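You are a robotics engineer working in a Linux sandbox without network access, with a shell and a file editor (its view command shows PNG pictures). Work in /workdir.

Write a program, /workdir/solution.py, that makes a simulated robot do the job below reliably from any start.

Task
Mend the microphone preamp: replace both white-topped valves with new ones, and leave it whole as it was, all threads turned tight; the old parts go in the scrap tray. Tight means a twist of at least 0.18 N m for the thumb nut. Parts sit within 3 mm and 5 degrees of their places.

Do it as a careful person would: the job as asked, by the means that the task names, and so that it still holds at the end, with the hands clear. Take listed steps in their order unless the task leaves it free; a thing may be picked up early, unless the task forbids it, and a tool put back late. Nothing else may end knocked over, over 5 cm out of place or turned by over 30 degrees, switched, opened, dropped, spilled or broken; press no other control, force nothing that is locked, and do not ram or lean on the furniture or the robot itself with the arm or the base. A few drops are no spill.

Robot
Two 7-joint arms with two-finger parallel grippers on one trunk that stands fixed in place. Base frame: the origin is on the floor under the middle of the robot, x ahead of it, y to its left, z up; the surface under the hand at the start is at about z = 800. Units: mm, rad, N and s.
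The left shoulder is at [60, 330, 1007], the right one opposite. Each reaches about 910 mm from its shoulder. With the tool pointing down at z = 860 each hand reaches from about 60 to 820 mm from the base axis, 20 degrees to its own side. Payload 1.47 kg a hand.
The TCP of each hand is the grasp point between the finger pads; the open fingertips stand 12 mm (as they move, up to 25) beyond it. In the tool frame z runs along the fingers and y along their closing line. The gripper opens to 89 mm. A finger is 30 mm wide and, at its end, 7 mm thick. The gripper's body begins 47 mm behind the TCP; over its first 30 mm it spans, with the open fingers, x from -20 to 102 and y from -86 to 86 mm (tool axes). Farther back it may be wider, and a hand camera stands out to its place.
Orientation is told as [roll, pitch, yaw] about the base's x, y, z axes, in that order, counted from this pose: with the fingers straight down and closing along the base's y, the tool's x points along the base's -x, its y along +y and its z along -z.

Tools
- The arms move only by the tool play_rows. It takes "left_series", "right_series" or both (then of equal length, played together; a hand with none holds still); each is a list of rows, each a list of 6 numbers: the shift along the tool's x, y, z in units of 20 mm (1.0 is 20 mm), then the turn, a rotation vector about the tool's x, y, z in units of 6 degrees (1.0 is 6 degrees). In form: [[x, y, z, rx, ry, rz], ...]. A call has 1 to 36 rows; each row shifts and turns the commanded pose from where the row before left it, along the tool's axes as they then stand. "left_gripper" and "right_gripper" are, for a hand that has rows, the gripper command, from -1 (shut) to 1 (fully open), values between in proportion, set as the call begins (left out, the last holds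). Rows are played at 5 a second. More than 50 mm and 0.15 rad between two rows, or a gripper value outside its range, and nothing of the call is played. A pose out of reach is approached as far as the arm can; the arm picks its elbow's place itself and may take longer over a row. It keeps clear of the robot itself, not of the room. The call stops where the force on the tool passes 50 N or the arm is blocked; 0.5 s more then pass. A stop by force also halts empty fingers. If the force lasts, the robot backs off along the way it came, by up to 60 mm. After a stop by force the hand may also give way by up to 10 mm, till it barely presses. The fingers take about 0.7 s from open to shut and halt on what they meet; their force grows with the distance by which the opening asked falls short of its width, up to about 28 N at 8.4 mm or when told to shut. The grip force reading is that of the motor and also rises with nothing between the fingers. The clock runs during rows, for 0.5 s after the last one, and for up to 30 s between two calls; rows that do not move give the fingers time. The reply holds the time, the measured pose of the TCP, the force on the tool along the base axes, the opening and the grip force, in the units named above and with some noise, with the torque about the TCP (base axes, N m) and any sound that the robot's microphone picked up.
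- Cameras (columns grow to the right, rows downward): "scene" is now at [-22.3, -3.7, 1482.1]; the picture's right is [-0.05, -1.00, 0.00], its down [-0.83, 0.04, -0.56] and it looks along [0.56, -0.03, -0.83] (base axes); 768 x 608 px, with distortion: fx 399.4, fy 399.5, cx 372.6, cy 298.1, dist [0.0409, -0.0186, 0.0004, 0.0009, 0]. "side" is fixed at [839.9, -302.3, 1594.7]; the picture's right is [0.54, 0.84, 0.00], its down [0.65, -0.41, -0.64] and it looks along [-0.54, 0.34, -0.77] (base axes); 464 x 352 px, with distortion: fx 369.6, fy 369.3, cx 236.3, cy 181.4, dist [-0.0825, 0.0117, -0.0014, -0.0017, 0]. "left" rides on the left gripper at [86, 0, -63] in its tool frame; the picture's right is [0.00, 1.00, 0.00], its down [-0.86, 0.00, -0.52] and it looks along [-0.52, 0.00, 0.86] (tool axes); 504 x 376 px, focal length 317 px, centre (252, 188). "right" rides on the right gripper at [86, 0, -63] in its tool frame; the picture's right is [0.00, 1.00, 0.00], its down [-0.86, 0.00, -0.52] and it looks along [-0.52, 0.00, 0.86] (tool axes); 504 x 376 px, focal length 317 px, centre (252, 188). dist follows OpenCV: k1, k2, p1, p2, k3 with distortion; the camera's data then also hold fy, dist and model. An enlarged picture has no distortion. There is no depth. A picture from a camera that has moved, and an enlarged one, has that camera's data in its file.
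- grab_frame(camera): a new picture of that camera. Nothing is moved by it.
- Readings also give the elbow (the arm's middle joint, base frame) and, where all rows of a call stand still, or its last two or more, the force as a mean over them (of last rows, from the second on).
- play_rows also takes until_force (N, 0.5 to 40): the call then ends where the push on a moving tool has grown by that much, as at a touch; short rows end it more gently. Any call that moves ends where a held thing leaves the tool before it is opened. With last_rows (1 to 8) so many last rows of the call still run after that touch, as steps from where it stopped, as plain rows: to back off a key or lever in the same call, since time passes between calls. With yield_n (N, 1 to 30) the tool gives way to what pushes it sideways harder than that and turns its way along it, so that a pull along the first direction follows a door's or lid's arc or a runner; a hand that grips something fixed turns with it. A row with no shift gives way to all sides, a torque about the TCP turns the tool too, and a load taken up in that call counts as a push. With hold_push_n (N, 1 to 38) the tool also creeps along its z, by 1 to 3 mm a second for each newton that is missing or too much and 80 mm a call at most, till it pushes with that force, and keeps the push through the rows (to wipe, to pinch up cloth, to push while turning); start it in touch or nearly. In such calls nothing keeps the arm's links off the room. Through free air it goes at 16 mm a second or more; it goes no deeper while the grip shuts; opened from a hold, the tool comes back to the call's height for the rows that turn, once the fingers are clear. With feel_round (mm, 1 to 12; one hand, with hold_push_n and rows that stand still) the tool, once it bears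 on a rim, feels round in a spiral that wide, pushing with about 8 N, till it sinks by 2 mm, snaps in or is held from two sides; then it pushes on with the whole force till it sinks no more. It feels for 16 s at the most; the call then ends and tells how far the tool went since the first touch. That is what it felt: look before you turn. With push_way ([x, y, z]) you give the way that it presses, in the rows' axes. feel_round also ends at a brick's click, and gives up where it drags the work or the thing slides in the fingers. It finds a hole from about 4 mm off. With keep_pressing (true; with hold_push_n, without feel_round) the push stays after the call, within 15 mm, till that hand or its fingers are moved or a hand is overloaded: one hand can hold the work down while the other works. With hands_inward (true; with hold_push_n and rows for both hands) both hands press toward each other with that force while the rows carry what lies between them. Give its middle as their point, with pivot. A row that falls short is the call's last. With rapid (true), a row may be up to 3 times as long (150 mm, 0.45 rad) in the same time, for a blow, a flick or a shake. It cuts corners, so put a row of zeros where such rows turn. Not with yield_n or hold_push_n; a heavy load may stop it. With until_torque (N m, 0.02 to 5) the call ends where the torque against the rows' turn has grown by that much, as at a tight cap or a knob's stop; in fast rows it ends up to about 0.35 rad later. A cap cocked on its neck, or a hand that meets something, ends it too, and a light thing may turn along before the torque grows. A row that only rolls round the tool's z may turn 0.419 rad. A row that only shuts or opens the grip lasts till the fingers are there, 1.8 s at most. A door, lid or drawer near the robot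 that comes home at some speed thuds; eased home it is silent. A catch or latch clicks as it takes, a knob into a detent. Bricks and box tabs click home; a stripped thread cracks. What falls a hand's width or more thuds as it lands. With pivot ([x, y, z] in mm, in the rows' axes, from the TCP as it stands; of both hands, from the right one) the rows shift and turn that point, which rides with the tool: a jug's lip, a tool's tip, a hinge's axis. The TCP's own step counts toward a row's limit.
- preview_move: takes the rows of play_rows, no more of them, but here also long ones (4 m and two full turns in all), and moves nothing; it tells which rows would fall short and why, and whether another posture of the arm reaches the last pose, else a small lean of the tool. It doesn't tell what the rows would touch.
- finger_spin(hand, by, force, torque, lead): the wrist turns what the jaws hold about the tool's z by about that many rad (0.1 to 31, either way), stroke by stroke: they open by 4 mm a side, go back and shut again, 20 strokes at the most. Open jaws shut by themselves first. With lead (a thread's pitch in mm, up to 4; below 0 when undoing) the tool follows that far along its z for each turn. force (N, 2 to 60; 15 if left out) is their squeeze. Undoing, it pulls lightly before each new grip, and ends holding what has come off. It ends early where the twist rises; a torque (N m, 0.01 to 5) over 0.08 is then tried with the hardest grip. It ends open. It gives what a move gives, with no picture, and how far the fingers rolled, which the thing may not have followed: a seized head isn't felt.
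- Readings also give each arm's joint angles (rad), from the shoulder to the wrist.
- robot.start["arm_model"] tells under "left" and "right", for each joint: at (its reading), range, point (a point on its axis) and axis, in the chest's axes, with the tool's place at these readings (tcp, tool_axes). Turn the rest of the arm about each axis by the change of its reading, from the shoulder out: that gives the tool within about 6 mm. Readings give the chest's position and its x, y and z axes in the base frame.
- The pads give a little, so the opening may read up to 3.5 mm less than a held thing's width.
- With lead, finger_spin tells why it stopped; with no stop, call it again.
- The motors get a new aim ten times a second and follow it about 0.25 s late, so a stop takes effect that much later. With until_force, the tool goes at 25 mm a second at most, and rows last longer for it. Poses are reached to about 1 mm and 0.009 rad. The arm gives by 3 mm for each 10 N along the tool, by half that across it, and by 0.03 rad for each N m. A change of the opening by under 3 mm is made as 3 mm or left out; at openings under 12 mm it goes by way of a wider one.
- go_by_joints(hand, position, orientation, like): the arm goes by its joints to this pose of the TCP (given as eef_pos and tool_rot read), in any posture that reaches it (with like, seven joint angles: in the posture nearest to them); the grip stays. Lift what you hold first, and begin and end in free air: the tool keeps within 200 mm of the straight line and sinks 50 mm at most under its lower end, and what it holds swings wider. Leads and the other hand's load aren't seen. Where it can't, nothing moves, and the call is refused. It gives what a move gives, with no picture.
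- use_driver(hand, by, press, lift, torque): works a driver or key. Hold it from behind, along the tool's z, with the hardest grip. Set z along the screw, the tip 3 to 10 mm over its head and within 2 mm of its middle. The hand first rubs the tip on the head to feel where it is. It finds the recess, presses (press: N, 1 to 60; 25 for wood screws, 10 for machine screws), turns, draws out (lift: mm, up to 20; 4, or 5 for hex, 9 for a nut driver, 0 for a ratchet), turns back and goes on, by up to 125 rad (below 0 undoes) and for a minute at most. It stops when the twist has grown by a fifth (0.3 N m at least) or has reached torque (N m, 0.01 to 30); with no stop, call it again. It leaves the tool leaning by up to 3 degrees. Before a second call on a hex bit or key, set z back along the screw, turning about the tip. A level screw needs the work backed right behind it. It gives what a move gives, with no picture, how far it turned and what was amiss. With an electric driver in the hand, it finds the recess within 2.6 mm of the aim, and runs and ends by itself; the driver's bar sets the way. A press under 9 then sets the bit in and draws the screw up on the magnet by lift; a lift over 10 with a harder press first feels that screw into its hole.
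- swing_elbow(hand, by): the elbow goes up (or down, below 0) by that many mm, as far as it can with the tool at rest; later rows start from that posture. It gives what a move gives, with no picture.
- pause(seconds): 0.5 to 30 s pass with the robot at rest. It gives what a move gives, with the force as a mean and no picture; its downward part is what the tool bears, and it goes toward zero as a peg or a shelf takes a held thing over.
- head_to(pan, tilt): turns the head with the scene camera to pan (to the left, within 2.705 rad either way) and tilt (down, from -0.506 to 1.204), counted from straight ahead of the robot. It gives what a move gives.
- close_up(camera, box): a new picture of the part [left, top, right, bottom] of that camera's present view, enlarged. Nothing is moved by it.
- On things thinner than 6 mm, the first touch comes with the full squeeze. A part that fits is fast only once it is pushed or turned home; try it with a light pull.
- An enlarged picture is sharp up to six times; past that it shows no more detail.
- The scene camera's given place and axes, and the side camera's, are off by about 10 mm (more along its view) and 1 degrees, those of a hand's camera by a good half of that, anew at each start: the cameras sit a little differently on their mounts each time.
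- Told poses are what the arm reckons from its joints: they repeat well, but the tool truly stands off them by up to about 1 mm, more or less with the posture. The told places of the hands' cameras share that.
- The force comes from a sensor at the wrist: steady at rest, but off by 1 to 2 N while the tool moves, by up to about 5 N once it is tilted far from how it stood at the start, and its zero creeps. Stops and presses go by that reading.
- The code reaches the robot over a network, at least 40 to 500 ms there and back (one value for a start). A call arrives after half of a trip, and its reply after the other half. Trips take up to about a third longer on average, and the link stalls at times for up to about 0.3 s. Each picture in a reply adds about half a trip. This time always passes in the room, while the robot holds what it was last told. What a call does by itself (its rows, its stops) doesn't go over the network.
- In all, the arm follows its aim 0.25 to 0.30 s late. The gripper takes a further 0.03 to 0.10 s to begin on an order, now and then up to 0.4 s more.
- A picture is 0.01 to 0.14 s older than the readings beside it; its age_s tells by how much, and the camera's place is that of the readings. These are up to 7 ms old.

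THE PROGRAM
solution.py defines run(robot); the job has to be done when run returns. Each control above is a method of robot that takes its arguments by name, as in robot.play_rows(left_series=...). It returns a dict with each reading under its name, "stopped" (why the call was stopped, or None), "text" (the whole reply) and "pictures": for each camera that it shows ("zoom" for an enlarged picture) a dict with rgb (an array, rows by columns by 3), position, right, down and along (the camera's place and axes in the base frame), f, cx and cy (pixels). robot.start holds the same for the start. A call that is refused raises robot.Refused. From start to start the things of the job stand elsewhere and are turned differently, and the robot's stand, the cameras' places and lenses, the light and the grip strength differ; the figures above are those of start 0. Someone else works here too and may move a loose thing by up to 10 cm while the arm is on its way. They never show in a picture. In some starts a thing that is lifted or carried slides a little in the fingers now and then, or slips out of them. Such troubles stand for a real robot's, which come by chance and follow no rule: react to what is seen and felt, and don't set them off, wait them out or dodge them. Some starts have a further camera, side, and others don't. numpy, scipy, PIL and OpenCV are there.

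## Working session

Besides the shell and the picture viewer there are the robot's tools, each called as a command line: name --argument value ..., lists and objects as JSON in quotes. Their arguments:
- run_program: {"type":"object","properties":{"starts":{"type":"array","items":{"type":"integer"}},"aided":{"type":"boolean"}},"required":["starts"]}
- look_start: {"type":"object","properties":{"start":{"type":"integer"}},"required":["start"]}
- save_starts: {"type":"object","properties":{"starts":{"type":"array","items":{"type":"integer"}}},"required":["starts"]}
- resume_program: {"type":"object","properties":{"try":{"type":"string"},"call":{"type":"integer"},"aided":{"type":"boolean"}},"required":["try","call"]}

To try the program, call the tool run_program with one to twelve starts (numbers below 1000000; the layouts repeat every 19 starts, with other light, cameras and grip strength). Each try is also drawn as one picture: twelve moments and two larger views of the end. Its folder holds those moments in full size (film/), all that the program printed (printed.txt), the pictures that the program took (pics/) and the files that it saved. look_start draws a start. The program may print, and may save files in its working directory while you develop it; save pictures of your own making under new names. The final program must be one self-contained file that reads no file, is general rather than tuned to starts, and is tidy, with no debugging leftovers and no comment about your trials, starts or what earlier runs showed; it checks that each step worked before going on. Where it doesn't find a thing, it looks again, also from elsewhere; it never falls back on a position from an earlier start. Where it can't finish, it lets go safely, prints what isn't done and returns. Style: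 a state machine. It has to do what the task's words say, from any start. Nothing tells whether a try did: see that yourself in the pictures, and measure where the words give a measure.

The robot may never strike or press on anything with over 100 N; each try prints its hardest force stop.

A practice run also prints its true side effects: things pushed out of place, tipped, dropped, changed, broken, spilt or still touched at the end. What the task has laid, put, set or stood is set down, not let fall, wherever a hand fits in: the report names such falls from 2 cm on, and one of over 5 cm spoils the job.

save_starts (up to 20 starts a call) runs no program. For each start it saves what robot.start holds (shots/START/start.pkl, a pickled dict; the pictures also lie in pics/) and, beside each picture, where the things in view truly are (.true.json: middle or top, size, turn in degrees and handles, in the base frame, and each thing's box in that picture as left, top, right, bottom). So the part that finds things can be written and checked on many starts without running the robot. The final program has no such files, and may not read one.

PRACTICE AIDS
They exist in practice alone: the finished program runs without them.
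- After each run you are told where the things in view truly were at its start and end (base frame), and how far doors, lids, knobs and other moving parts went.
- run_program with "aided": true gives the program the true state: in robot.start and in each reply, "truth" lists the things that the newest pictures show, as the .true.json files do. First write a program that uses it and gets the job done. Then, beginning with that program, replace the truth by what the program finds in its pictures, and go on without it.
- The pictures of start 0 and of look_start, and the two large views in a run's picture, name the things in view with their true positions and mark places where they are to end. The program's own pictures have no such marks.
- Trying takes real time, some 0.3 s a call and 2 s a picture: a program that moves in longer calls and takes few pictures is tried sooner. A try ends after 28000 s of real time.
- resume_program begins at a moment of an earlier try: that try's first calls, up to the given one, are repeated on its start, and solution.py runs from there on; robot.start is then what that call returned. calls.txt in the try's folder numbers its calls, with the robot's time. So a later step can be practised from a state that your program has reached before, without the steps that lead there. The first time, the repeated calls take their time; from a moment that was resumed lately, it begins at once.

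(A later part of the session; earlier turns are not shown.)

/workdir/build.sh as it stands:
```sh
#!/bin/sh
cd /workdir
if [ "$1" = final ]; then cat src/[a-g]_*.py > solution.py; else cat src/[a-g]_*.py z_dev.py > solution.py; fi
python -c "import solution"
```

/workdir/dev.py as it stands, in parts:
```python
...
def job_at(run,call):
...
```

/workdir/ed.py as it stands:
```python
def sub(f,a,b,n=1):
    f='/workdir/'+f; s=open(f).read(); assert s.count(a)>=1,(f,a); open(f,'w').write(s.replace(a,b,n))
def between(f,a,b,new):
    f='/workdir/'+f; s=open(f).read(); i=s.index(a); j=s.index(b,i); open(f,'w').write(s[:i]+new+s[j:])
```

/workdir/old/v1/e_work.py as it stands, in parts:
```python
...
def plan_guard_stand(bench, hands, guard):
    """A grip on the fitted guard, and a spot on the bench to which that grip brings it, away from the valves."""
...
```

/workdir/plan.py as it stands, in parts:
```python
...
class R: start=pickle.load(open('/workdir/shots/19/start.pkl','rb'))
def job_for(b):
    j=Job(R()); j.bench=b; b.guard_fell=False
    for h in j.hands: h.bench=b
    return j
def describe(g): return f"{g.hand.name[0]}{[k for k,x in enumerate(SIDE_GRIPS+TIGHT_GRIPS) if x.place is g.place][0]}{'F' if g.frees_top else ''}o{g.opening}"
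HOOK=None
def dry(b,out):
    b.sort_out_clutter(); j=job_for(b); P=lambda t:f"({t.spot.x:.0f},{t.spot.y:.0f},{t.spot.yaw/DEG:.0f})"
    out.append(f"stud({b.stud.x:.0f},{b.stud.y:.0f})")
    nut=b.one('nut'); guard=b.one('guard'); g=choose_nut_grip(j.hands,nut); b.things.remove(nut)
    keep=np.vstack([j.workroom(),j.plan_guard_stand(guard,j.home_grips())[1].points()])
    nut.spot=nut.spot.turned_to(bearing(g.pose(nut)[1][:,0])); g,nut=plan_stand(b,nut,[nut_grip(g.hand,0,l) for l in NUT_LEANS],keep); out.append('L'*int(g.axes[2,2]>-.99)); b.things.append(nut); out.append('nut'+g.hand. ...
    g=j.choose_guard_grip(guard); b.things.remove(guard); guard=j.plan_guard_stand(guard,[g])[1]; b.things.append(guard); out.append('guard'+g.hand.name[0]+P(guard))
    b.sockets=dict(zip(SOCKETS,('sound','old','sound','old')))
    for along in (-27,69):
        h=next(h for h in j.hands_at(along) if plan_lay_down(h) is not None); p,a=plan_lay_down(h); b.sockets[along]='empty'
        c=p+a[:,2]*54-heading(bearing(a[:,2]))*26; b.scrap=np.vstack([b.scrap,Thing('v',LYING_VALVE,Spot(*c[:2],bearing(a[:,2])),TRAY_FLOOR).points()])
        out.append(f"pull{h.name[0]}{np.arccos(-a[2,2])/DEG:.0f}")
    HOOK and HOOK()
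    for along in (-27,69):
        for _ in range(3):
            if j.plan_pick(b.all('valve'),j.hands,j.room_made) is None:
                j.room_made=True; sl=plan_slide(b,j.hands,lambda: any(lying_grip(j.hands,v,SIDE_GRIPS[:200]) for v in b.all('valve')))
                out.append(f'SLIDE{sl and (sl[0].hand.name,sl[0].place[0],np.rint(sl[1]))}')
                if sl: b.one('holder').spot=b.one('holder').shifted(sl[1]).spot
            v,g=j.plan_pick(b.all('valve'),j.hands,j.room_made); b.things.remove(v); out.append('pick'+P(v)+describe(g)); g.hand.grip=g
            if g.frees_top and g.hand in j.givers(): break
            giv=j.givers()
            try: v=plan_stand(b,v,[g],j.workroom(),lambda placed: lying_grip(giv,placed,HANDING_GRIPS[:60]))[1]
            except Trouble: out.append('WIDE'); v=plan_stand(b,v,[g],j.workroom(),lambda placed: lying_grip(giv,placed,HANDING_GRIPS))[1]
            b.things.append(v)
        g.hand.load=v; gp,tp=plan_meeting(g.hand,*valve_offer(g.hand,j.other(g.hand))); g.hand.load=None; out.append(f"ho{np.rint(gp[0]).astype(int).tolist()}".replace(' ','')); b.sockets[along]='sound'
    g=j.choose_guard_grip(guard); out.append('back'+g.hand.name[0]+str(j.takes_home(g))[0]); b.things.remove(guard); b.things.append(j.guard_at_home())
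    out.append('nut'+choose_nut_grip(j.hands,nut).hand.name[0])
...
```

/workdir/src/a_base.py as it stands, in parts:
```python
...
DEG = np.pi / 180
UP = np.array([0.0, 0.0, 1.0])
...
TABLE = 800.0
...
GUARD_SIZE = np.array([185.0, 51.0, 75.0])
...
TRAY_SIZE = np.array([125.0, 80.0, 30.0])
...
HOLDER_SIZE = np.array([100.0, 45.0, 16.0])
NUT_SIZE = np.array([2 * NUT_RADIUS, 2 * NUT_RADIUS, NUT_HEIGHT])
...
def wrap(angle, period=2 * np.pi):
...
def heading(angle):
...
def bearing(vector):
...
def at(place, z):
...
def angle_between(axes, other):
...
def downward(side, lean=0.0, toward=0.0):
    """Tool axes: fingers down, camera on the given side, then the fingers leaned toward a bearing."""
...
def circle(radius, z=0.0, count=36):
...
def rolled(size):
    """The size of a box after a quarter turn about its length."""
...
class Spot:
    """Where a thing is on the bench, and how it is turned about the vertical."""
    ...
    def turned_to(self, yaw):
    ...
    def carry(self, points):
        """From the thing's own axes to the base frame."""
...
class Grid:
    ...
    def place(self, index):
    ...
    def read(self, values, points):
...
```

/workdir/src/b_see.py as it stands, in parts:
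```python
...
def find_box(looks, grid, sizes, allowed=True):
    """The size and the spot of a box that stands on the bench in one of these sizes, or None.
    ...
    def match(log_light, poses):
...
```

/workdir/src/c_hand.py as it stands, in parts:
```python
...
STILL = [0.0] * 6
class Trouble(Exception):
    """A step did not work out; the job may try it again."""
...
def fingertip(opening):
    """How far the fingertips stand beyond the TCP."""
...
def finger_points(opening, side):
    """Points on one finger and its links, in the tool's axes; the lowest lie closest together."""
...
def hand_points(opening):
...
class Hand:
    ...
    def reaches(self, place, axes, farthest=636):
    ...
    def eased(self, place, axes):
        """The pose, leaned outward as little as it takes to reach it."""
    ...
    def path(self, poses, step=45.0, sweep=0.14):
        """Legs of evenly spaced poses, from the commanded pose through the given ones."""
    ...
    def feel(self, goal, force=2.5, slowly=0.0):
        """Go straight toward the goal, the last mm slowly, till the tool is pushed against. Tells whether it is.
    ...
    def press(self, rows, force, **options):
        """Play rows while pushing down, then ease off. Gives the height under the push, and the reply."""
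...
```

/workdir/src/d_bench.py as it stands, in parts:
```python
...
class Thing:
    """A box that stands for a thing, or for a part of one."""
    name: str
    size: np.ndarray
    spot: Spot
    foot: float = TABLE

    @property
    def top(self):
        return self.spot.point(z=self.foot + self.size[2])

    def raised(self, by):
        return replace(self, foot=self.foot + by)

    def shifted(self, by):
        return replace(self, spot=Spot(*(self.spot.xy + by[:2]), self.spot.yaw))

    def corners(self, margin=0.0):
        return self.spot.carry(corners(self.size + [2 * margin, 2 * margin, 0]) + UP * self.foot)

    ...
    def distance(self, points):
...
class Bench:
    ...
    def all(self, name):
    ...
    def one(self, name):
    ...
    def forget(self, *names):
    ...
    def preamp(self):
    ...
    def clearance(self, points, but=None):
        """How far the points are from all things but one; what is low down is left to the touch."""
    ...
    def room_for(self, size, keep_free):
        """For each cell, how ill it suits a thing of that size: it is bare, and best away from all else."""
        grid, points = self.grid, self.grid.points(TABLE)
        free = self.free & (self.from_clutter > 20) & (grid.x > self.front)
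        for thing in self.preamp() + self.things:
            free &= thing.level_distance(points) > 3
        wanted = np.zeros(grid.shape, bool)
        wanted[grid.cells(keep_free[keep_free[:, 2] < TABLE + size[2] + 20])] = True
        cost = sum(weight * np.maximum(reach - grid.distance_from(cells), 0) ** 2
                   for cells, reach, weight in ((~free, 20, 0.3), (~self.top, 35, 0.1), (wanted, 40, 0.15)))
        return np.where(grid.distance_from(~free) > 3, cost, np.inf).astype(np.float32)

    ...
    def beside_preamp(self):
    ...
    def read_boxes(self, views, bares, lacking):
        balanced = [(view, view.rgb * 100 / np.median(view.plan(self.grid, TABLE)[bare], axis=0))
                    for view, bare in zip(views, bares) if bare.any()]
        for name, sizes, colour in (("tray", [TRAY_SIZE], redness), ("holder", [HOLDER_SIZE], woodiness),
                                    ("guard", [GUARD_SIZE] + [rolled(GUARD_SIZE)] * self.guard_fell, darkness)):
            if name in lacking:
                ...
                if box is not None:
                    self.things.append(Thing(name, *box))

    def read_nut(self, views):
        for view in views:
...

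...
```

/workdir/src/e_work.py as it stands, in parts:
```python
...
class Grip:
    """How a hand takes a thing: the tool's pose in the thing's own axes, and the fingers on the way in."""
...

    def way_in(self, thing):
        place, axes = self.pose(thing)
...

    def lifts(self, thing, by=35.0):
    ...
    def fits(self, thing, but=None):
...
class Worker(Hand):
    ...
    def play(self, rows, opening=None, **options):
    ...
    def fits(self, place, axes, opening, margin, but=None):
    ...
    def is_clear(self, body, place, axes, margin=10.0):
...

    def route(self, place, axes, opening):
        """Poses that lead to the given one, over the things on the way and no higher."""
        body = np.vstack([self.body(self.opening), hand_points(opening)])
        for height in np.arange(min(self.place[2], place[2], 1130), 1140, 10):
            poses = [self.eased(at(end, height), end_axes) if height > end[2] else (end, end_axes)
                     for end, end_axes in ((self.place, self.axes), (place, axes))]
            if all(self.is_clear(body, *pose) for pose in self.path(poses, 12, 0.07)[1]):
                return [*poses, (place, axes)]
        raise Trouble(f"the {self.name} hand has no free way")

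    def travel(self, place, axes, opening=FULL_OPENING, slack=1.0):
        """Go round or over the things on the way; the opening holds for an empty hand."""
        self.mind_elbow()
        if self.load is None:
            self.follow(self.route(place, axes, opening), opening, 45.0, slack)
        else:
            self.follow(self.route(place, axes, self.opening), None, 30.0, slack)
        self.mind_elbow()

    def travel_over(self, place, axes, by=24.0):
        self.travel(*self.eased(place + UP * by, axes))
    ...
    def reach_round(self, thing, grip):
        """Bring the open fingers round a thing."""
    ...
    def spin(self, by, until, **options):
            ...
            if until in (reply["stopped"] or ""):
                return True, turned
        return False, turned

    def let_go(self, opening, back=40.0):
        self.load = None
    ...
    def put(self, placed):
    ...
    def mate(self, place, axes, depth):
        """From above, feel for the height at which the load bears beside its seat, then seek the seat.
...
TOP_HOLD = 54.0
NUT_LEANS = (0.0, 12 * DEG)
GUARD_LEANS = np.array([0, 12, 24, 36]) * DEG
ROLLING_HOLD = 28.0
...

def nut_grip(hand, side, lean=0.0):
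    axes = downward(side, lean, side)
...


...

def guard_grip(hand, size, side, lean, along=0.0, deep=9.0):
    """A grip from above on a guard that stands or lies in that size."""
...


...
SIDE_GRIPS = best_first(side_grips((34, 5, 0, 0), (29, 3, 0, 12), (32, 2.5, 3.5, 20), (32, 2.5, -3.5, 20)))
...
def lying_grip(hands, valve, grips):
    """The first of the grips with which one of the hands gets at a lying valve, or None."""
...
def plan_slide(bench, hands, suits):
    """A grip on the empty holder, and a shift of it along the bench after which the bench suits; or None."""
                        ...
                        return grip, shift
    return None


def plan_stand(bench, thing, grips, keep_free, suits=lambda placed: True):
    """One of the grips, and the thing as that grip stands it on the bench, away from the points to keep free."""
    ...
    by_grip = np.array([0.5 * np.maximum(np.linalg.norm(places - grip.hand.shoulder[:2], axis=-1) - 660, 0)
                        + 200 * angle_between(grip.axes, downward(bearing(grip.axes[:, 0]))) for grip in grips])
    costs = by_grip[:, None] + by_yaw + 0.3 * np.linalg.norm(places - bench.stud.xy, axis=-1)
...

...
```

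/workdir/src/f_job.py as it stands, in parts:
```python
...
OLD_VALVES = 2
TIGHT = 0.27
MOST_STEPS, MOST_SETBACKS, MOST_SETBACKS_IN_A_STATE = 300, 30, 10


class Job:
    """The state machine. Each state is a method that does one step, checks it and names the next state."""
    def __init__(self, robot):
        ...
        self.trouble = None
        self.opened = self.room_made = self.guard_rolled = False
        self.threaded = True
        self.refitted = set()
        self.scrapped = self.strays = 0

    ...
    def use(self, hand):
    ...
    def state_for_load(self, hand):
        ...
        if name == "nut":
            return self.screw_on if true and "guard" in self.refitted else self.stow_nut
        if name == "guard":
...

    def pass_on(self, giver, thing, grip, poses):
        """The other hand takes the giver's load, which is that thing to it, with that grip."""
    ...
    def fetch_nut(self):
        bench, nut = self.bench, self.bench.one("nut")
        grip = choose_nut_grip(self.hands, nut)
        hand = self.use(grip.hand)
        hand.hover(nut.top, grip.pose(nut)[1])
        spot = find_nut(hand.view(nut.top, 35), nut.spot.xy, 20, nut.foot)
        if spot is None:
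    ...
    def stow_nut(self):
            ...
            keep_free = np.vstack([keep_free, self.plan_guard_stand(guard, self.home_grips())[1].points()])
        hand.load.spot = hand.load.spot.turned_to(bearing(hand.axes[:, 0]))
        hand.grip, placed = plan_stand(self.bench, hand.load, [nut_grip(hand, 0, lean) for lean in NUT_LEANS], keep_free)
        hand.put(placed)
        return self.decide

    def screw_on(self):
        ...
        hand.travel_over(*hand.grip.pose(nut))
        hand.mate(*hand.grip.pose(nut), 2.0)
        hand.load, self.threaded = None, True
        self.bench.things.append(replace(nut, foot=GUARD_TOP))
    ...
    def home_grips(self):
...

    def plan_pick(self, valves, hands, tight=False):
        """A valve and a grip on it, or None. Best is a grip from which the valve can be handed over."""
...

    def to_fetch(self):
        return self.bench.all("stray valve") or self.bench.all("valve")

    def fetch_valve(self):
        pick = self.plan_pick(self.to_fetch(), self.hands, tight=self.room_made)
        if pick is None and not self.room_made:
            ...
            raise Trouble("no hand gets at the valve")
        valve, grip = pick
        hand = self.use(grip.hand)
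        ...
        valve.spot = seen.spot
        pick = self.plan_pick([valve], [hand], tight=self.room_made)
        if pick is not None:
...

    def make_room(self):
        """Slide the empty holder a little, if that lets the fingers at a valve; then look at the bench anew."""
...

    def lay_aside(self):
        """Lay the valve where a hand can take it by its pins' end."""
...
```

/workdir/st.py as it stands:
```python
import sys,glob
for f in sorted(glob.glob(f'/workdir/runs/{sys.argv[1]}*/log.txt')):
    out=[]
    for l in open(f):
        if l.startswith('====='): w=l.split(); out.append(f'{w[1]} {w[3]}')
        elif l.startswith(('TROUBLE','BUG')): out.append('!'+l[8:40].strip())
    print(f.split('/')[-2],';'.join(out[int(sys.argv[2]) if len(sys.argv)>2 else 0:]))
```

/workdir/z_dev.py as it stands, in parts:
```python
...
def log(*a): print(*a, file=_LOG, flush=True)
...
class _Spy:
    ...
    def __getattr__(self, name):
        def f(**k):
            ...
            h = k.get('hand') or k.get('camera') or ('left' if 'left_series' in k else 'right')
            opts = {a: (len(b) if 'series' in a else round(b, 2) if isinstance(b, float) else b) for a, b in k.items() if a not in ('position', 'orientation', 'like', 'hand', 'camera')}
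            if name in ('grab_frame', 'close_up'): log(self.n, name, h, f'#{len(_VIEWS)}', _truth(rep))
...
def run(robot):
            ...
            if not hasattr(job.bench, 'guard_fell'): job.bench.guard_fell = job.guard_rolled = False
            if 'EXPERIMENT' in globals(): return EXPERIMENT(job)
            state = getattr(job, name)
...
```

```bash
cd /workdir && grep "^3[7-9][0-9] \(close_up\|grab\)" runs/028_start94/log.txt | grep -o "^[0-9]* \|thumbnut[^ ]*" | tr '\n' ' '; echo; python lg.py 028_start94 374 4 | cut -c1-120; grep "^4[3-7][0-9] \(close_up\|grab\)" runs/027_start69/log.txt | grep -o "^[0-9]* \|valvegua[^ ]*" | tr '\n' ' '; echo; grep -l "left the tool" runs/*/log.txt; for f in $(grep -l "left the tool" runs/*/log.txt | grep -v "02[4-8]"); do grep -B2 -A0 "left the tool" $f | cut -c1-170; done; ls runs/028_start91/film | head -20; grep -n "^31[0-4] " runs/028_start91/calls.txt | cut -c1-300
```

```text
370  thumbnut[368,-97,807]y-82.0t0 383  thumbnut[368,-95,807]y-77.0t0 386  thumbnut[368,-95,807]y-77.0t0 389  thumbnut[368,-95,807]y-77.0t0 392  thumbnut[368,-95,807]y-77.0t0 395  thumbnut[368,-95,807]y-77.0t0 398  thumbnut[368,-95,807]y-77.0t0 
374 l force=4.0 [367.6,-94.6,828.3] w 44.0 F [0.1,-0.7,-0.1] 
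375 l gripp=-1.0 [367.6,-94.5,828.5] w 26.4 F [0.2,-0.8,0.4] 
376 l force=8.0 [366.9,-94.5,848.7] w 26.4 F [0.0,-1.0,-0.2] 
===== screw_on call 376 ssss
437  438  439  455  458  461  464  467  470  473  474  475  
runs/015_start26/log.txt
runs/024_start69/log.txt
runs/027_start69/log.txt
runs/028_start91/log.txt
runs/028_start94/log.txt
57 291s finger l by=-31 lead=-1.0 force=20 [515.1, -93.6, 967.9] w 25.8 F [0.3, -0.1, -0.5] el [195, 184, 1228] -9.425  it has come off its thread and is still held
58 293s play_r l serie=4 gripp=-1.0 [515.1, -93.5, 967.6] w 25.8 F [0.2, -0.2, -0.4] el [195, 184, 1228]   
59 294s play_r l serie=6 force=8.0 [515.5, -94.1, 983.0] w 0.0 F [0.3, 0.1, 0.0] el [196, 185, 1228]   stopped in row 5 (left hand): the held thing left the tool; the com
00_0s.png
01_18s.png
02_42s.png
03_77s.png
04_105s.png
05_389s.png
06_540s.png
07_669s.png
08_827s.png
09_1161s.png
10_1460s.png
11_1792s.png
310:310 899.0 s play_rows
311:311 900.6 s play_rows
312:312 903.0 s play_rows
313:313 905.6 s play_rows
314:314 907.2 s play_rows
```

```bash
cd /workdir && cat > t.py <<'EOF'
from dev import *
import re
for f in sorted(glob.glob('runs/02[248]*/log.txt')):
    L=open(f).read().split('===== ')
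    for blk in L:
        if not blk.startswith('screw_on'): continue
        rows=[]
        for l in blk.split('\n'):
            m=re.match(r'(\d+) \d+s (\w+) (\w) (.*?)\[\s*([-\d.]+),\s*([-\d.]+),\s*([-\d.]+)\] w ([\d.]+) F \[(.*?)\] el \[.*?\] ([-\d.]*)',l)
            if m: rows.append((m[2],m[4],np.array([float(m[k]) for k in (5,6,7)]),float(m[8]),np.array([float(x) for x in m[9].split(',')]),m[10],'stopped in' in l))
        T=[i for i,r in enumerate(rows) if r[6]]
        O=[i for i,r in enumerate(rows) if 'gripp' in r[1] and r[3]>40 and T and i>T[0]]
        S=[r for r in rows if r[0]=='finger']
        if not(T and O and S): continue
        h=rows[T[0]][2][2]; last=rows[O[0]-1]; F0=rows[T[0]-1][4]
        print(f.split('/')[1][2:],f"sank {h-last[2][2]:.1f}", 'rub' if any('push_n' in r[1] or ' n=' in r[1] for r in rows[:O[0]]) else '   ', O[0]-T[0], 'dF',last[4]-F0,'shift',(S[-1][2]-last[2]).round(1),[round(float(s[5])) for s in S])
EOF
python t.py; python lg.py 028_start91 stow_guard 10 | cut -c1-120 | tail -4
```

```text
2_start54 sank 5.5     6 dF [ 0.4 -0.4  0. ] shift [-0.2 -0.3 -2.9] [19, 16, 3]
2_start55 sank 3.9     5 dF [-0.1 -0.2  0.1] shift [-0.8  0.5 -8.4] [18, 16, 4]
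2_start56 sank 3.2     6 dF [-0.1  0.  -0.1] shift [-0.8  0.4 -4.8] [19, 16, 4]
2_start57 sank 4.1     6 dF [ 0.2 -0.3  0.1] shift [-0.5  0.7 -6.8] [18, 16, 4]
2_start58 sank 3.4     6 dF [-0.3 -0.1  0. ] shift [ 0.6 -0.9 -6.9] [19, 16, 4]
2_start60 sank 4.0     6 dF [-1.1 -1.  -0.4] shift [ 0.3 -1.2 -3.1] [19, 16, 3]
4_start61 sank 2.7     7 dF [-1.   0.   0.1] shift [-0.1  0.5 -7.6] [19, 16, 3]
4_start62 sank 4.2     6 dF [1.  0.3 0.2] shift [ 0.4  0.3 -7.2] [18, 16, 4]
4_start63 sank 3.2     6 dF [ 0.4  0.2 -0.3] shift [ 0.5 -0.5 -6.5] [19, 16, 3]
4_start64 sank 4.4     6 dF [-0.2 -0.5  0.3] shift [ 3.7 -3.5 -7.8] [19, 16, 4]
4_start65 sank 4.0     6 dF [ 0.5 -0.1  0. ] shift [-1.3  1.8 -6.5] [19, 15, 4]
4_start66 sank 5.5 rub 9 dF [-0.1 -0.3  2.9] shift [-0.9  0.2 -4.6] [19, 16, 3]
4_start67 sank 5.3 rub 9 dF [ 0.5 -0.2  1.1] shift [ 0.3 -0.4 -6.6] [19, 16, 3]
4_start68 sank 4.0     6 dF [ 0.6 -0.1  0.2] shift [ 4.1 -2.9 -9.4] [19, 15, 4]
4_start70 sank 3.9     6 dF [0.1 0.4 0. ] shift [ 0.6 -1.4 -5. ] [19, 16, 3]
4_start72 sank 2.8     7 dF [-0.6 -1.   0. ] shift [-0.5  0.3 -8.6] [18, 16, 4]
4_start78 sank 5.5 rub 9 dF [-1.1 -0.6  0.5] shift [ 0.8  0.9 -3.8] [19, 16, 3]
8_start80 sank 4.2     6 dF [0.4 0.2 0. ] shift [ 0.3  0.6 -6.7] [19, 15, 4]
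8_start81 sank 5.8 rub 9 dF [0.1 0.1 0.7] shift [-0.1  0.7 -4.4] [18, 16, 4]
8_start83 sank 5.7 rub 9 dF [-0.2 -0.9  1.5] shift [ 1.9 -2.  -6.6] [19, 16, 8]
8_start88 sank 5.2 rub 9 dF [ 0.5 -0.8  0.7] shift [-0.2  0.1 -5.3] [19, 15, 4]
8_start90 sank 4.0     6 dF [ 0.4 -0.4  0.3] shift [-1.1  0.8 -6.7] [18, 16, 4]
8_start92 sank 3.5     6 dF [0.  0.2 0.1] shift [-0.3  0.4 -5.9] [19, 16, 4]
8_start93 sank 4.0     5 dF [1.7 1.2 0.2] shift [ 0.9 -0.5 -6.2] [18, 16, 4]
8_start94 sank 2.4 rub 16 dF [ 1.9 -2.1  1.4] shift [-1.2  0.9 -6.5] [19, 19, 0]
8_start95 sank 5.3 rub 9 dF [-0.2  1.1  3. ] shift [-0.4  0.2 -4.5] [18, 16, 4]
8_start96 sank 3.9     6 dF [ 0.4 -2.2  0.1] shift [ 0.1 -0.2 -4.9] [19, 16, 3]
8_start97 sank 2.3     7 dF [-0.8 -0.2 -0.2] shift [-1.6  1.2 -7.1] [3, 15, 20, 14, 21, 19]
111 l force=2.5 [718.8,87.8,878.0] w 50.8 F [0.6,0.1,0.4] TOUCH
112 l gripp=0.48 [718.5,87.9,877.8] w 65.6 F [0.1,0.0,0.0] 
113 l [710.5,87.3,917.5] w 65.6 F [-0.1,0.3,0.0] 
===== inspect call 113 uuuu
```

```bash
cd /workdir && cp -r src old/src_028 && cat > t2.py <<'EOF'
from ed import *
between('src/e_work.py','    def route(self','    def travel(self','''    def route(self, place, axes, opening):
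        """Poses that lead to the given one, over the things on the way and no higher.

        A load is not raised before it has to be."""
        body = np.vstack([self.body(self.opening), hand_points(opening)])
        start = self.place, self.axes
        if self.load is not None and self.place[2] < place[2] - 20:
            for pose in self.path([(at(place, self.place[2]), axes)], 12, 0.07)[0]:
                if not (self.reaches(*pose) and self.is_clear(body, *pose)):
                    break
                start = pose
        lead = [start] * (start[0] is not self.place)
        for height in np.arange(min(self.place[2], place[2], 1130), 1140, 10):
            poses = [self.eased(at(end, height), end_axes) if height > end[2] else (end, end_axes)
                     for end, end_axes in (start, (place, axes))]
            if all(self.is_clear(body, *pose) for pose in self.path(poses, 12, 0.07)[1]):
                return [*lead, *poses, (place, axes)]
        raise Trouble(f"the {self.name} hand has no free way")

''')
between('src/e_work.py','def nut_grip','def guard_grip(','''def nut_grip(hand, side, lean=0.0, opening=44.0, margin=4.0):
    """A grip on the standing nut; the more it leans, the nearer to the pads' lower corners."""
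    axes = downward(side, lean, side)
    corner = np.array([-15.0 if lean >= 0 else 15.0, 0.0, fingertip(NUT_SIZE[1])])
    aside = min(15 * np.cos(lean), 4.5 / max(abs(np.tan(lean)), 0.1)) * np.sign(corner[0])
    return Grip(hand, heading(side) * aside + UP * 2.3 - axes @ corner, axes, NUT_SIZE[1], opening, margin)


def choose_nut_grip(hands, nut):
    """The most upright grip that there is room for, and of these the easiest for the wrist."""
    leans = NUT_LEANS if nut.foot == TABLE else [0.0]
    for fingers, lean, hand in itertools.product(((44.0, 4.0), (35.0, 2.0)), leans, hands):
        outward = hand.outward(nut.top) - nut.spot.yaw
        for side in sorted(np.arange(-180, 180, 15) * DEG, key=lambda side: abs(wrap(side - outward))):
            grip = nut_grip(hand, side, lean, *fingers)
            if grip.lifts(nut, 12) and (nut.foot > TABLE or grip.fits(nut)):
                return grip
    raise Trouble("no hand gets at the nut")


''')
sub('src/e_work.py','NUT_LEANS = (0.0, 12 * DEG)\n','NUT_LEANS = np.array([0, 12, -12, 24, -24, 36]) * DEG\n')
sub('src/e_work.py','''    def way_in(self''','''    @property
    def lean(self):
        return float(np.arccos(min(-self.axes[2, 2], 1.0)))

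    def way_in(self''')
sub('src/e_work.py','''                        + 200 * angle_between(grip.axes, downward(bearing(grip.axes[:, 0]))) for grip in grips])''','''                        + 200 * grip.lean for grip in grips])''')
sub('src/f_job.py','''            return self.screw_on if true and "guard" in self.refitted else self.stow_nut''','''            ready = true and "guard" in self.refitted and hand.grip.lean < 15 * DEG
            return self.screw_on if ready else self.stow_nut''')
between('src/f_job.py','        hand.load.spot = hand.load.spot.turned_to','        hand.put(placed)','''        hand.load.spot = hand.load.spot.turned_to(bearing(hand.axes[:, 0]))
        leans = NUT_LEANS[:2] if hand.grip.lean < 5 * DEG else [np.arcsin(hand.grip.axes[2, 0])]
        hand.grip, placed = plan_stand(self.bench, hand.load, [nut_grip(hand, 0, lean) for lean in leans], keep_free)
''')
sub('src/f_job.py','''        hand.mate(*hand.grip.pose(nut), 2.0)
''','''        height = hand.mate(*hand.grip.pose(nut), 2.0)
        if height - hand.press([STILL] * 10, 5, yield_n=1)[0] < NUT_SEAT:
            raise Trouble("the nut does not sit on the stud")
''')
sub('src/f_job.py','TIGHT = 0.27\n','TIGHT = 0.27\nNUT_SEAT = 3.5\n')
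sub('src/d_bench.py','(~self.top, 35, 0.1)','(~self.top, 70, 0.04)')
between('src/d_bench.py','        for name, sizes, colour in','    def read_nut','''        guard_sizes, beside = [GUARD_SIZE] + [rolled(GUARD_SIZE)] * self.guard_fell, self.beside_preamp()
        for name, sizes, colour, allowed in (("tray", [TRAY_SIZE], redness, beside),
                                             ("holder", [HOLDER_SIZE], woodiness, beside),
                                             ("guard", guard_sizes, darkness, beside & self.free)):
            if name in lacking:
                box = find_box([(view, colour(rgb)) for view, rgb in balanced], self.grid, sizes, allowed)
                if box is not None:
                    self.things.append(Thing(name, *box))

''')
sub('plan.py','for l in NUT_LEANS]','for l in NUT_LEANS[:2]]')
EOF
python t2.py && ./build.sh && cat > t3.py <<'EOF'
from plan import *
for l in NUT_LEANS:
    g=nut_grip(None,0,l); P=finger_points(27,1)@g.axes.T+g.place; print(round(l/DEG),g.place,P[:,2].min().round(1),round(np.arcsin(g.axes[2,0])/DEG), UP*7.5-g.axes[:,2]*(20.5+15*np.tan(l)))
L=open('runs/028_start97/log.txt').read().split('\n')
c=[int(l.split()[3]) for l in L if l.startswith('===== fetch_nut')]; print(c)
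j=job_at('028_start97',c[3]); b=j.bench; nut=b.one('nut'); print(nut.spot)
def tr():
    t=time.time()
    try: g=choose_nut_grip(j.hands,nut); return f"{g.hand.name[0]}{np.arcsin(g.axes[2,0])/DEG:.0f}/{g.opening:.0f}"
    except Trouble: return '--'
print(tr())
for y in (50,62,75,90):
    o=[]
    for x in range(440,661,20):
        nut.spot=Spot(x,y); o.append(tr() if b.clearance(nut.spot.carry(circle(13,805)),nut)>0 else 'x')
    print(y,o,flush=True)
EOF
python t3.py
```

```text
0 [ 0.    0.   28.01] 2.3 0 [ 0.  0. 28.]
12 [-5.35  0.   30.57] 2.3 12 [-4.93  0.   30.67]
-12 [ 5.35 -0.   30.57] 2.3 -12 [ 3.6  -0.   24.43]
24 [-6.86  0.   31.89] 2.3 24 [-11.05   0.    32.33]
-24 [ 6.86 -0.   31.89] 2.3 -24 [ 5.62 -0.   20.13]
36 [-9.17  0.   31.92] 2.3 36 [-18.46   0.    32.9 ]
[75, 342, 376, 401, 401, 401, 401, 401, 401, 401, 401, 401, 401]
Spot(x=np.float64(500.95590017230467), y=np.float64(63.108402149681474), yaw=0.0)
--
50 ['x', 'x', '--', '--', '--', '--', '--', '--', '--', 'x', 'x', 'l-24/44']
62 ['x', 'x', 'x', '--', 'l-24/44', 'l-24/44', 'l-24/44', 'l-24/44', 'l-24/44', 'l-24/44', 'l-12/44', 'l0/44']
75 ['x', 'x', 'x', '--', 'l-12/35', 'l-12/44', 'l-12/44', 'l-12/44', 'l-12/44', 'l12/44', 'l0/44', 'l0/44']
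90 ['--', '--', 'x', 'x', 'x', 'x', 'x', 'x', 'x', 'l0/44', 'l0/44', 'l0/44']
```

```bash
cd /workdir && cat > t2.py <<'EOF'
from ed import *
sub('src/e_work.py','''and of these the easiest for the wrist."""''','''and of these the easiest for the wrist; or None."""''')
sub('src/e_work.py','''    raise Trouble("no hand gets at the nut")''','''    return None''')
sub('src/f_job.py','''        grip = choose_nut_grip(self.hands, nut)
''','''        grip = choose_nut_grip(self.hands, nut)
        if grip is None:
            return self.want_room("nut")
''')
between('src/f_job.py','        pick = self.plan_pick(self.to_fetch(), self.hands, tight','        valve, grip = pick','''        valves = self.bench.all("stray valve") or self.bench.all("valve")
        tight = valves[0].name in self.hemmed_in
        pick = self.plan_pick(valves, self.hands, tight)
        if pick is None:
            return self.want_room(valves[0].name)
''')
sub('src/f_job.py','[hand], tight=self.room_made)','[hand], tight)')
between('src/f_job.py','    def to_fetch','    def fetch_valve','')
sub('src/f_job.py','def plan_pick(self, valves, hands, tight=False)','def plan_pick(self, valves, hands, tight)')
between('src/f_job.py','    def make_room','    def lay_aside','')
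sub('src/f_job.py','    def pass_on(self','''    def want_room(self, name):
        if name in self.hemmed_in:
            raise Trouble(f"no hand gets at the {name}")
        self.hemmed_in.append(name)
        return self.make_room

    def gets_at(self, thing):
        if thing.name == "nut":
            return choose_nut_grip(self.hands, thing)
        return lying_grip(self.hands, thing, SIDE_GRIPS[:200])

    def make_room(self):
        """Slide the empty holder a little, if that lets the fingers at what is hemmed in; then look anew."""
        bench, name = self.bench, self.hemmed_in[-1]
        slide = plan_slide(bench, self.hands, lambda: any(map(self.gets_at, bench.all(name))))
        if slide is not None:
            grip, shift = slide
            hand = self.use(grip.hand)
            try:
                hand.reach_round(bench.one("holder"), grip)
                hand.play([STILL] * 4, 0.0)
                hand.feel(hand.place + shift + UP, 8.0)
                hand.let_go(grip.opening)
            finally:
                bench.forget(name)
        return self.decide

    def pass_on(self''')
sub('src/f_job.py','self.opened = self.room_made = self.guard_rolled = False','self.opened = self.guard_rolled = False')
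sub('src/f_job.py','        self.refitted = set()\n','        self.refitted, self.hemmed_in = set(), []\n')
sub('plan.py','j=Job(R()); j.bench=b;','j=Job(R()); j.room_made=False; j.bench=b;')
sub('z_dev.py',"            if 'EXPERIMENT'","            if not hasattr(job, 'hemmed_in'): job.hemmed_in = []\n            if 'EXPERIMENT'")
sub('dev.py',"    return j\ndef job_at","    return j\ndef job_at")
EOF
python t2.py && ./build.sh && cat > t3.py <<'EOF'
from plan import *
j=job_at('028_start97',401); b=j.bench; nut=b.one('nut'); print(nut.spot,b.one('holder').spot,b.one('tray').spot)
for x,y in ((501,63),(480,50),(540,50),(500,75),(460,90),(440,90)):
    nut.spot=Spot(x,y); t=time.time()
    s=plan_slide(b,j.hands,lambda: any(map(j.gets_at,b.all('nut')))); print(x,y,s and (s[0].hand.name,s[1]),round(time.time()-t))
EOF
python t3.py
```

```text
0 [ 0.    0.   28.01] 2.3 0 [ 0.  0. 28.]
12 [-5.35  0.   30.57] 2.3 12 [-4.93  0.   30.67]
-12 [ 5.35 -0.   30.57] 2.3 -12 [ 3.6  -0.   24.43]
24 [-6.86  0.   31.89] 2.3 24 [-11.05   0.    32.33]
-24 [ 6.86 -0.   31.89] 2.3 -24 [ 5.62 -0.   20.13]
36 [-9.17  0.   31.92] 2.3 36 [-18.46   0.    32.9 ]
[75, 342, 376, 401, 401, 401, 401, 401, 401, 401, 401, 401, 401]
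Spot(x=np.float64(500.95590017230467), y=np.float64(63.108402149681474), yaw=0.0)Traceback (most recent call last):
  File "/workdir/t2.py", line 51, in <module>
    sub('dev.py',"    return j\ndef job_at","    return j\ndef job_at")
    ~~~^^^^^^^^^^^^^^^^^^^^^^^^^^^^^^^^^^^^^^^^^^^^^^^^^^^^^^^^^^^^^^^^
  File "/workdir/ed.py", line 2, in sub
    f='/workdir/'+f; s=open(f).read(); assert s.count(a)>=1,(f,a); open(f,'w').write(s.replace(a,b,n))
                                              ^^^^^^^^^^^^^
AssertionError: ('/workdir/dev.py', '    return j\ndef job_at')
Traceback (most recent call last):
  File "/workdir/t3.py", line 11, in <module>
    print(tr())
          ~~^^
  File "/workdir/t3.py", line 9, in tr
    try: g=choose_nut_grip(j.hands,nut); return f"{g.hand.name[0]}{np.arcsin(g.axes[2,0])/DEG:.0f}/{g.opening:.0f}"
                                                   ^^^^^^
AttributeError: 'NoneType' object has no attribute 'hand'
```

```bash
cd /workdir && ./build.sh; cat > t3.py <<'EOF'
from plan import *
j=job_at('028_start97',401); b=j.bench; nut=b.one('nut'); print(nut.spot,b.one('holder').spot,b.one('tray').spot)
for x,y in ((501,63),(480,50),(540,50),(500,75),(460,90),(440,90)):
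    nut.spot=Spot(x,y); t=time.time()
    s=plan_slide(b,j.hands,lambda: any(map(j.gets_at,b.all('nut')))); print(x,y,s and (s[0].hand.name,s[1]),round(time.time()-t))
nut.spot=Spot(501,63); h=j.left; R=[]
for lean in np.arange(-48,49,12):
  for side in range(-180,180,15):
    g=nut_grip(h,side*DEG,lean*DEG,35,2); p,a=g.pose(nut); P=hand_points(35)@a.T+p
    if h.reaches(p,a): R.append((min((round(float(t.distance(P).min()),1),t.name) for t in b.preamp()+b.things if t is not nut),int(lean),side))
print(sorted(R)[::-1][:8])
EOF
python t3.py
```

```text
Spot(x=np.float64(500.95590017230467), y=np.float64(63.108402149681474), yaw=0.0) Spot(x=np.float64(550.1506451890726), y=np.float64(121.31935418042954), yaw=np.float64(0.0212786292089715)) Spot(x=np.float64(415.08081980152), y=np.float64(114.1290999673078), yaw=np.float64(-0.01949624280961748))
501 63 None 10
480 50 None 10
540 50 None 10
500 75 None 8
460 90 None 10
440 90 None 10
[((0.0, 'tray'), 48, -60), ((0.0, 'tray'), 48, -75), ((0.0, 'tray'), 48, -90), ((0.0, 'tray'), 48, -105), ((0.0, 'tray'), 48, -120), ((0.0, 'tray'), 36, -75), ((0.0, 'tray'), 36, -90), ((0.0, 'tray'), 36, -105)]
```

```bash
cd /workdir && cat > t2.py <<'EOF'
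from ed import *
old=open('old/src_028/f_job.py').read()
sub('src/e_work.py','''and of these the easiest for the wrist; or None."""''','''and of these the easiest for the wrist."""''')
sub('src/e_work.py','''                return grip
    return None


def guard_grip(''','''                return grip
    raise Trouble("no hand gets at the nut")


def guard_grip(''')
sub('src/f_job.py','''        if grip is None:
            return self.want_room("nut")
''','')
between('src/f_job.py','    def want_room','    def pass_on','')
between('src/f_job.py','    def plan_pick','    def lay_aside',old[old.index('    def plan_pick'):old.index('    def lay_aside')])
sub('src/f_job.py','self.opened = self.guard_rolled = False','self.opened = self.room_made = self.guard_rolled = False')
sub('src/f_job.py','        self.refitted, self.hemmed_in = set(), []\n','        self.refitted = set()\n')
sub('z_dev.py',"            if not hasattr(job, 'hemmed_in'): job.hemmed_in = []\n","")
EOF
python t2.py && ./build.sh && diff old/src_028/f_job.py src/f_job.py; timeout 500 python plan.py > v/plan.txt 2>&1; cut -c1-75 v/plan.txt; grep -c '!!!' v/plan.txt; echo "028_start97 351" > resume.txt
```

```text
6a7
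> NUT_SEAT = 3.5
101c102,103
<             return self.screw_on if true and "guard" in self.refitted else self.stow_nut
---
>             ready = true and "guard" in self.refitted and hand.grip.lean < 15 * DEG
>             return self.screw_on if ready else self.stow_nut
295c297,298
<         hand.grip, placed = plan_stand(self.bench, hand.load, [nut_grip(hand, 0, lean) for lean in NUT_LEANS], keep_free)
---
>         leans = NUT_LEANS[:2] if hand.grip.lean < 5 * DEG else [np.arcsin(hand.grip.axes[2, 0])]
>         hand.grip, placed = plan_stand(self.bench, hand.load, [nut_grip(hand, 0, lean) for lean in leans], keep_free)
304c307,309
<         hand.mate(*hand.grip.pose(nut), 2.0)
---
>         height = hand.mate(*hand.grip.pose(nut), 2.0)
>         if height - hand.press([STILL] * 10, 5, yield_n=1)[0] < NUT_SEAT:
>             raise Trouble("the nut does not sit on the stud")
0 stud(387,-43)  nutl(560,-103,0) guardr(584,57,30) pulll38 pulll45 pick(48
1 stud(517,-94)  nutl(696,54,-90) guardr(728,-74,60) pulll45 pulll38 SLIDE(
2 stud(536,-4)  nutl(360,-48,-60) guardl(688,64,-75) pulll38 pulll45 pick(3
3 stud(489,-43) L nutl(688,-23,-30) guardl(680,57,0) pulll45 pulll30 pick(3
4 stud(409,-35)  nutl(624,-15,-30) guardr(752,-71,0) pulll38 pulll45 pick(5
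5 stud(374,61)  nutl(632,137,-60) guardl(664,65,15) pulll38 pulll45 pick(43
6 stud(414,-144)  nutl(496,-52,-60) guardr(632,-44,0) pulll45 pulll38 pick(
7 stud(516,-94) L nutl(728,-18,-30) guardr(856,-122,0) pulll45 pulll38 pick
8 stud(445,-36)  nutl(640,16,-30) guardr(672,-64,0) pulll45 pulll38 pick(55
9 stud(515,-43)  nutl(552,57,0) guardr(752,-71,15) pulll45 pulll30 pick(681
10 stud(495,-94)  nutl(688,30,-30) guardr(672,-50,-45) pulll45 pulll30 pick
11 stud(531,15) L nutl(752,51,0) guardr(760,-21,15) pulll45 pulll45 pick(70
12 stud(416,6)  nutl(592,-54,0) guardr(728,-22,0) pulll38 pulll45 pick(593,
13 stud(516,-43)  nutl(672,1,-30) guardr(752,-63,15) pulll45 pulll30 pick(6
14 stud(452,22)  nutl(688,122,-60) guardr(696,-14,0) pulll45 pulll38 pick(6
15 stud(412,-37)  nutl(568,-1,-30) guardl(712,15,-75) pulll38 pulll45 pick(
16 stud(564,-94)  nutl(592,6,0) guardr(800,-114,0) pulll45 pullr45 pick(726
17 stud(400,13)  nutl(632,-23,-30) guardl(728,73,30) pulll38 pulll45 pick(6
18 stud(525,-102)  nutl(368,-98,30) guardr(720,-50,75) pulll45 pullr45 pick
0
```

resume_program --try "028_start97" --call 351 --aided true

```text
start 97: the program ran to its end; ended at 1036 s after 29 calls; force stops 0; side effects: none; picture: runs/029_start97/film.png
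truly, at the start (base frame, mm): microphone preamp middle [536.0, -29.0, 869.0], turned 177.0 degrees; valve guard middle [538.0, -4.0, 889.0], turned 177.0 degrees; silver-topped valve middle [393.0, 47.0, 811.0], turned 135.0 degrees; silver-topped valve middle [332.0, 44.0, 811.0], turned -172.0 degrees; thumb nut middle [538.0, -4.0, 934.0], turned 177.0 degrees; white-topped valve middle [511.0, -3.0, 884.0], turned 177.0 degrees; scrap tray top [415.0, 114.0, 803.0], turned -2.0 degrees; scrap tray middle [415.0, 114.0, 815.0], turned -2.0 degrees; soldering iron middle [402.0, -252.0, 841.0], turned -90.0 degrees; valve holder middle [550.0, 120.0, 808.0], turned 180.0 degrees; soldering iron cord middle [347.0, -220.0, 809.0]; circuit board middle [560.0, -170.0, 850.0], turned 180.0 degrees; soldering iron rest middle [400.0, -250.0, 825.0], turned -90.0 degrees; circuit board holder middle [560.0, -170.0, 823.0], turned 180.0 degrees; tip temperature knob middle [402.0, -401.0, 846.0], turned to 0.0 degrees (shut 0.0, open 270.0); solder wire reel middle [590.0, -268.0, 831.0], turned -90.0 degrees
truly, at the end (base frame, mm): microphone preamp middle [536.0, -29.0, 869.0], turned 177.0 degrees; valve guard middle [538.0, -4.0, 889.0], turned 178.0 degrees; silver-topped valve middle [606.0, -8.0, 884.0], turned 161.0 degrees; silver-topped valve middle [511.0, -3.0, 884.0], turned 167.0 degrees; thumb nut middle [538.0, -4.0, 934.0], turned -57.0 degrees; white-topped valve middle [441.0, 116.0, 814.0], turned -32.0 degrees; white-topped valve middle [389.0, 121.0, 814.0], turned -166.0 degrees; scrap tray top [415.0, 114.0, 803.0], turned -2.0 degrees; soldering iron middle [402.0, -252.0, 841.0], turned -90.0 degrees; soldering iron cord middle [347.0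, -220.0, 809.0]; tip temperature knob middle [402.0, -401.0, 846.0], turned to 0.0 degrees (shut 0.0, open 270.0); soldering iron rest middle [400.0, -250.0, 825.0], turned -90.0 degrees; soldering station power switch middle [470.0, -399.0, 841.0], turned to -0.0 degrees (shut 0.0, open 48.0); soldering station middle [430.0, -480.0, 857.0], turned 180.0 degrees; circuit board middle [560.0, -170.0, 850.0], turned 180.0 degrees; scrap tray middle [415.0, 114.0, 815.0], turned -2.0 degrees
truly, parts that move: tip temperature knob turns from 0 (shut) to 270 (open) degrees: 0 at the start, 0 to 0 on the way, 0 at the end; lead tester test button slides from 0 (shut) to 3 (open) mm: -0 at the start, -0 to -0 on the way, -0 at the end; soldering station power switch turns from 0 (shut) to 48 (open) degrees: -0 at the start, -0 to -0 on the way, -0 at the end
The preamp is mended.
```

```bash
cd /workdir && python lg.py 029_start97 screw_on 22 | cut -c1-150 | sed -n 9,22p; cat > t2.py <<'EOF'
from ed import *
sub('src/e_work.py','''                return True, turned
''','''                return True, turned
            if self.opening < NUT_SIZE[1] - 6:
                break
''')
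EOF
python t2.py; ./build.sh; cat > t3.py <<'EOF'
from plan import *
j=job_at('028_start91',96); b=j.bench; g=b.one('guard'); grip,p=j.plan_guard_stand(g,j.home_grips()); print(grip.hand.name,grip.lean/DEG,p.spot,[(t.name,t.spot.xy) for t in b.things])
print(b.grid.y[b.top].max())
j=job_at('028_start91',302); print(j.bench.one('guard').spot)
EOF
python t3.py; echo "028_start91 302" > resume.txt
```

```text
359 l [537.0,-6.6,969.4] w 26.7 F [1.1,-0.6,-0.8] 
360 l [539.2,-4.4,969.0] w 26.7 F [0.8,-0.9,-0.8] 
361 l [539.9,-1.6,969.8] w 26.7 F [1.2,-0.6,-0.9] 
362 l force=2.5 [540.0,-1.8,966.4] w 26.7 F [0.7,-0.4,-0.1] TOUCH
363 l force=2.5 [540.2,-2.0,966.5] w 26.7 F [0.5,-0.2,0.2] TOUCH
364 l n=4 way=[-1.3650897929471302e-19,-0.0019999986666669337,0.9999980000006667] [538.8,-2.7,961.6] w 26.7 F [-4.2,-0.4,3.5] 
365 l n=2 way=[-1.3650897929471302e-19,-0.0019999986666669337,0.9999980000006667] n=1 [538.7,-2.7,961.6] w 26.7 F [0.5,-1.2,2.1] 
366 l n=5 way=[-8.291612827264684e-19,-0.004999979166692708,0.9999875000260416] n=1 [538.7,-2.7,961.6] w 26.7 F [1.6,-1.3,4.5] 
367 l n=2 way=[-8.291612827264684e-19,-0.004999979166692708,0.9999875000260416] n=1 [538.7,-2.7,961.5] w 26.7 F [0.3,1.8,0.6] 
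368 l gripp=-0.01 [538.8,-3.9,960.5] w 43.6 F [1.4,-0.8,-0.6] 
369 l [539.8,-3.6,961.6] w 43.6 F [1.3,-0.8,-0.6] 
370 l [539.7,-2.8,961.3] w 43.6 F [1.5,-0.8,-0.6] 
371 937s finger l by=31 lead=1.0 force=20 torqu=0.27 [538.6,-2.7,957.6] w 40.3 F [0.7,-0.4,-0.4] 18.85 
372 997s finger l by=31 lead=1.0 force=20 torqu=0.27 [538.3,-2.4,954.1] w 40.3 F [1.1,-0.3,-0.4] 15.708 
left 12.000000000000016 Spot(x=np.float64(720.0), y=np.float64(64.32228023822017), yaw=np.float64(0.0)) [('guard', array([410.  , -35.68])), ('tray', array([354.5,  72.1])), ('holder', array([518.53,  99.27])), ('valve', array([579.76,  76.93])), ('valve', array([571.16, -70.03])), ('nut', array([584.  ,   0.32]))]
146.32228023822017
Spot(x=np.float64(720.0), y=np.float64(88.32228023822017), yaw=np.float64(0.0))
```

resume_program --try "028_start91" --call 302 --aided true

```text
start 91: the program ran to its end; ended at 1152 s after 67 calls; force stops 0; side effects: none; picture: runs/030_start91/film.png
truly, at the start (base frame, mm): microphone preamp middle [409.0, -62.0, 869.0], turned 178.0 degrees; valve guard middle [410.0, -37.0, 889.0], turned 178.0 degrees; silver-topped valve middle [571.0, -72.0, 811.0], turned 37.0 degrees; silver-topped valve middle [437.0, -38.0, 884.0], turned 178.0 degrees; silver-topped valve middle [580.0, 75.0, 811.0], turned -5.0 degrees; silver-topped valve middle [341.0, -35.0, 884.0], turned 178.0 degrees; thumb nut middle [410.0, -37.0, 934.0], turned 178.0 degrees; white-topped valve middle [383.0, -36.0, 884.0], turned 178.0 degrees; scrap tray top [355.0, 70.0, 803.0], turned 180.0 degrees; soldering iron middle [352.0, -302.0, 841.0], turned -90.0 degrees; circuit board middle [510.0, -220.0, 850.0], turned 180.0 degrees; soldering iron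 cord middle [297.0, -270.0, 809.0]; soldering iron rest middle [350.0, -300.0, 825.0], turned -90.0 degrees; circuit board holder middle [510.0, -220.0, 823.0], turned 180.0 degrees; tip temperature knob middle [352.0, -451.0, 846.0], turned to 0.0 degrees (shut 0.0, open 270.0); solder wire reel middle [540.0, -318.0, 831.0], turned -90.0 degrees
truly, at the end (base frame, mm): microphone preamp middle [409.0, -61.0, 869.0], turned 178.0 degrees; valve guard middle [410.0, -36.0, 889.0], turned 178.0 degrees; silver-topped valve middle [383.0, -36.0, 884.0], turned -176.0 degrees; silver-topped valve middle [480.0, -39.0, 884.0], turned 133.0 degrees; thumb nut middle [410.0, -37.0, 934.0], turned -27.0 degrees; white-topped valve middle [329.0, 68.0, 814.0], turned 135.0 degrees; white-topped valve middle [378.0, 67.0, 814.0], turned -1.0 degrees; scrap tray top [355.0, 70.0, 803.0], turned -180.0 degrees; soldering iron middle [352.0, -302.0, 841.0], turned -90.0 degrees; soldering iron cord middle [297.0, -270.0, 809.0]; soldering iron rest middle [350.0, -300.0, 825.0], turned -90.0 degrees; tip temperature knob middle [352.0, -451.0, 846.0], turned to 0.0 degrees (shut 0.0, open 270.0); soldering station power switch middle [420.0, -449.0, 841.0], turned to -0.0 degrees (shut 0.0, open 48.0); soldering station middle [380.0, -530.0, 857.0], turned 180.0 degrees; circuit board middle [510.0, -220.0, 850.0], turned 180.0 degrees; circuit board holder middle [510.0, -220.0, 823.0], turned 180.0 degrees
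truly, parts that move: tip temperature knob turns from 0 (shut) to 270 (open) degrees: 0 at the start, 0 to 0 on the way, 0 at the end; lead tester test button slides from 0 (shut) to 3 (open) mm: -0 at the start, -0 to -0 on the way, -0 at the end; soldering station power switch turns from 0 (shut) to 48 (open) degrees: -0 at the start, -0 to -0 on the way, -0 at the end
The preamp is mended.
```

```bash
cd /workdir && python lg.py 030_start91 fit_guard 12 | cut -c1-120; python st.py 030_start91; sed -i 's/ if isinstance(b, float) else b) for a, b in k.items() if a not in (/ if isinstance(b, float) else b) for a, b in k.items() if a not in ('"'"'push_way'"'"', /' z_dev.py; python - <<'EOF'
import pickle,glob,numpy as np
from PIL import Image
fs=sorted(glob.glob('/workdir/runs/028_start91/film/*.png')); print([f.split('/')[-1] for f in fs])
EOF
```

```text
===== fit_guard call 312 ssss
313 l [607.2,44.2,964.2] w 50.8 F [0.2,0.0,-2.0] 
314 l [507.8,4.3,1024.1] w 50.8 F [0.3,0.2,-1.1] 
315 l [409.1,-35.3,1025.0] w 50.8 F [0.0,0.2,-1.3] 
316 l [408.2,-35.4,996.7] w 50.8 F [-0.2,0.1,-1.3] 
317 l force=4.0 [408.5,-36.2,959.9] w 50.8 F [0.1,0.4,-1.5] 
318 l [408.8,-40.5,950.4] w 50.8 F [0.1,0.2,-1.2] 
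319 l [408.7,-40.3,950.9] w 50.8 F [-0.3,0.1,-1.3] 
320 l force=2.5 [408.2,-40.0,946.3] w 50.8 F [-0.2,0.7,0.7] TOUCH
321 l force=2.5 [408.3,-40.2,946.3] w 50.8 F [0.2,0.2,0.7] TOUCH
322 l [408.4,-40.1,948.4] w 50.8 F [0.0,0.0,-1.6] 
323 l [408.7,-35.1,948.4] w 50.8 F [0.2,0.2,-1.3] 
030_start91 fetch_guard 302;fit_guard 312;fetch_nut 332;screw_on 341;finish 365
['00_0s.png', '01_18s.png', '02_42s.png', '03_77s.png', '04_105s.png', '05_389s.png', '06_540s.png', '07_669s.png', '08_827s.png', '09_1161s.png', '10_1460s.png', '11_1792s.png']
```

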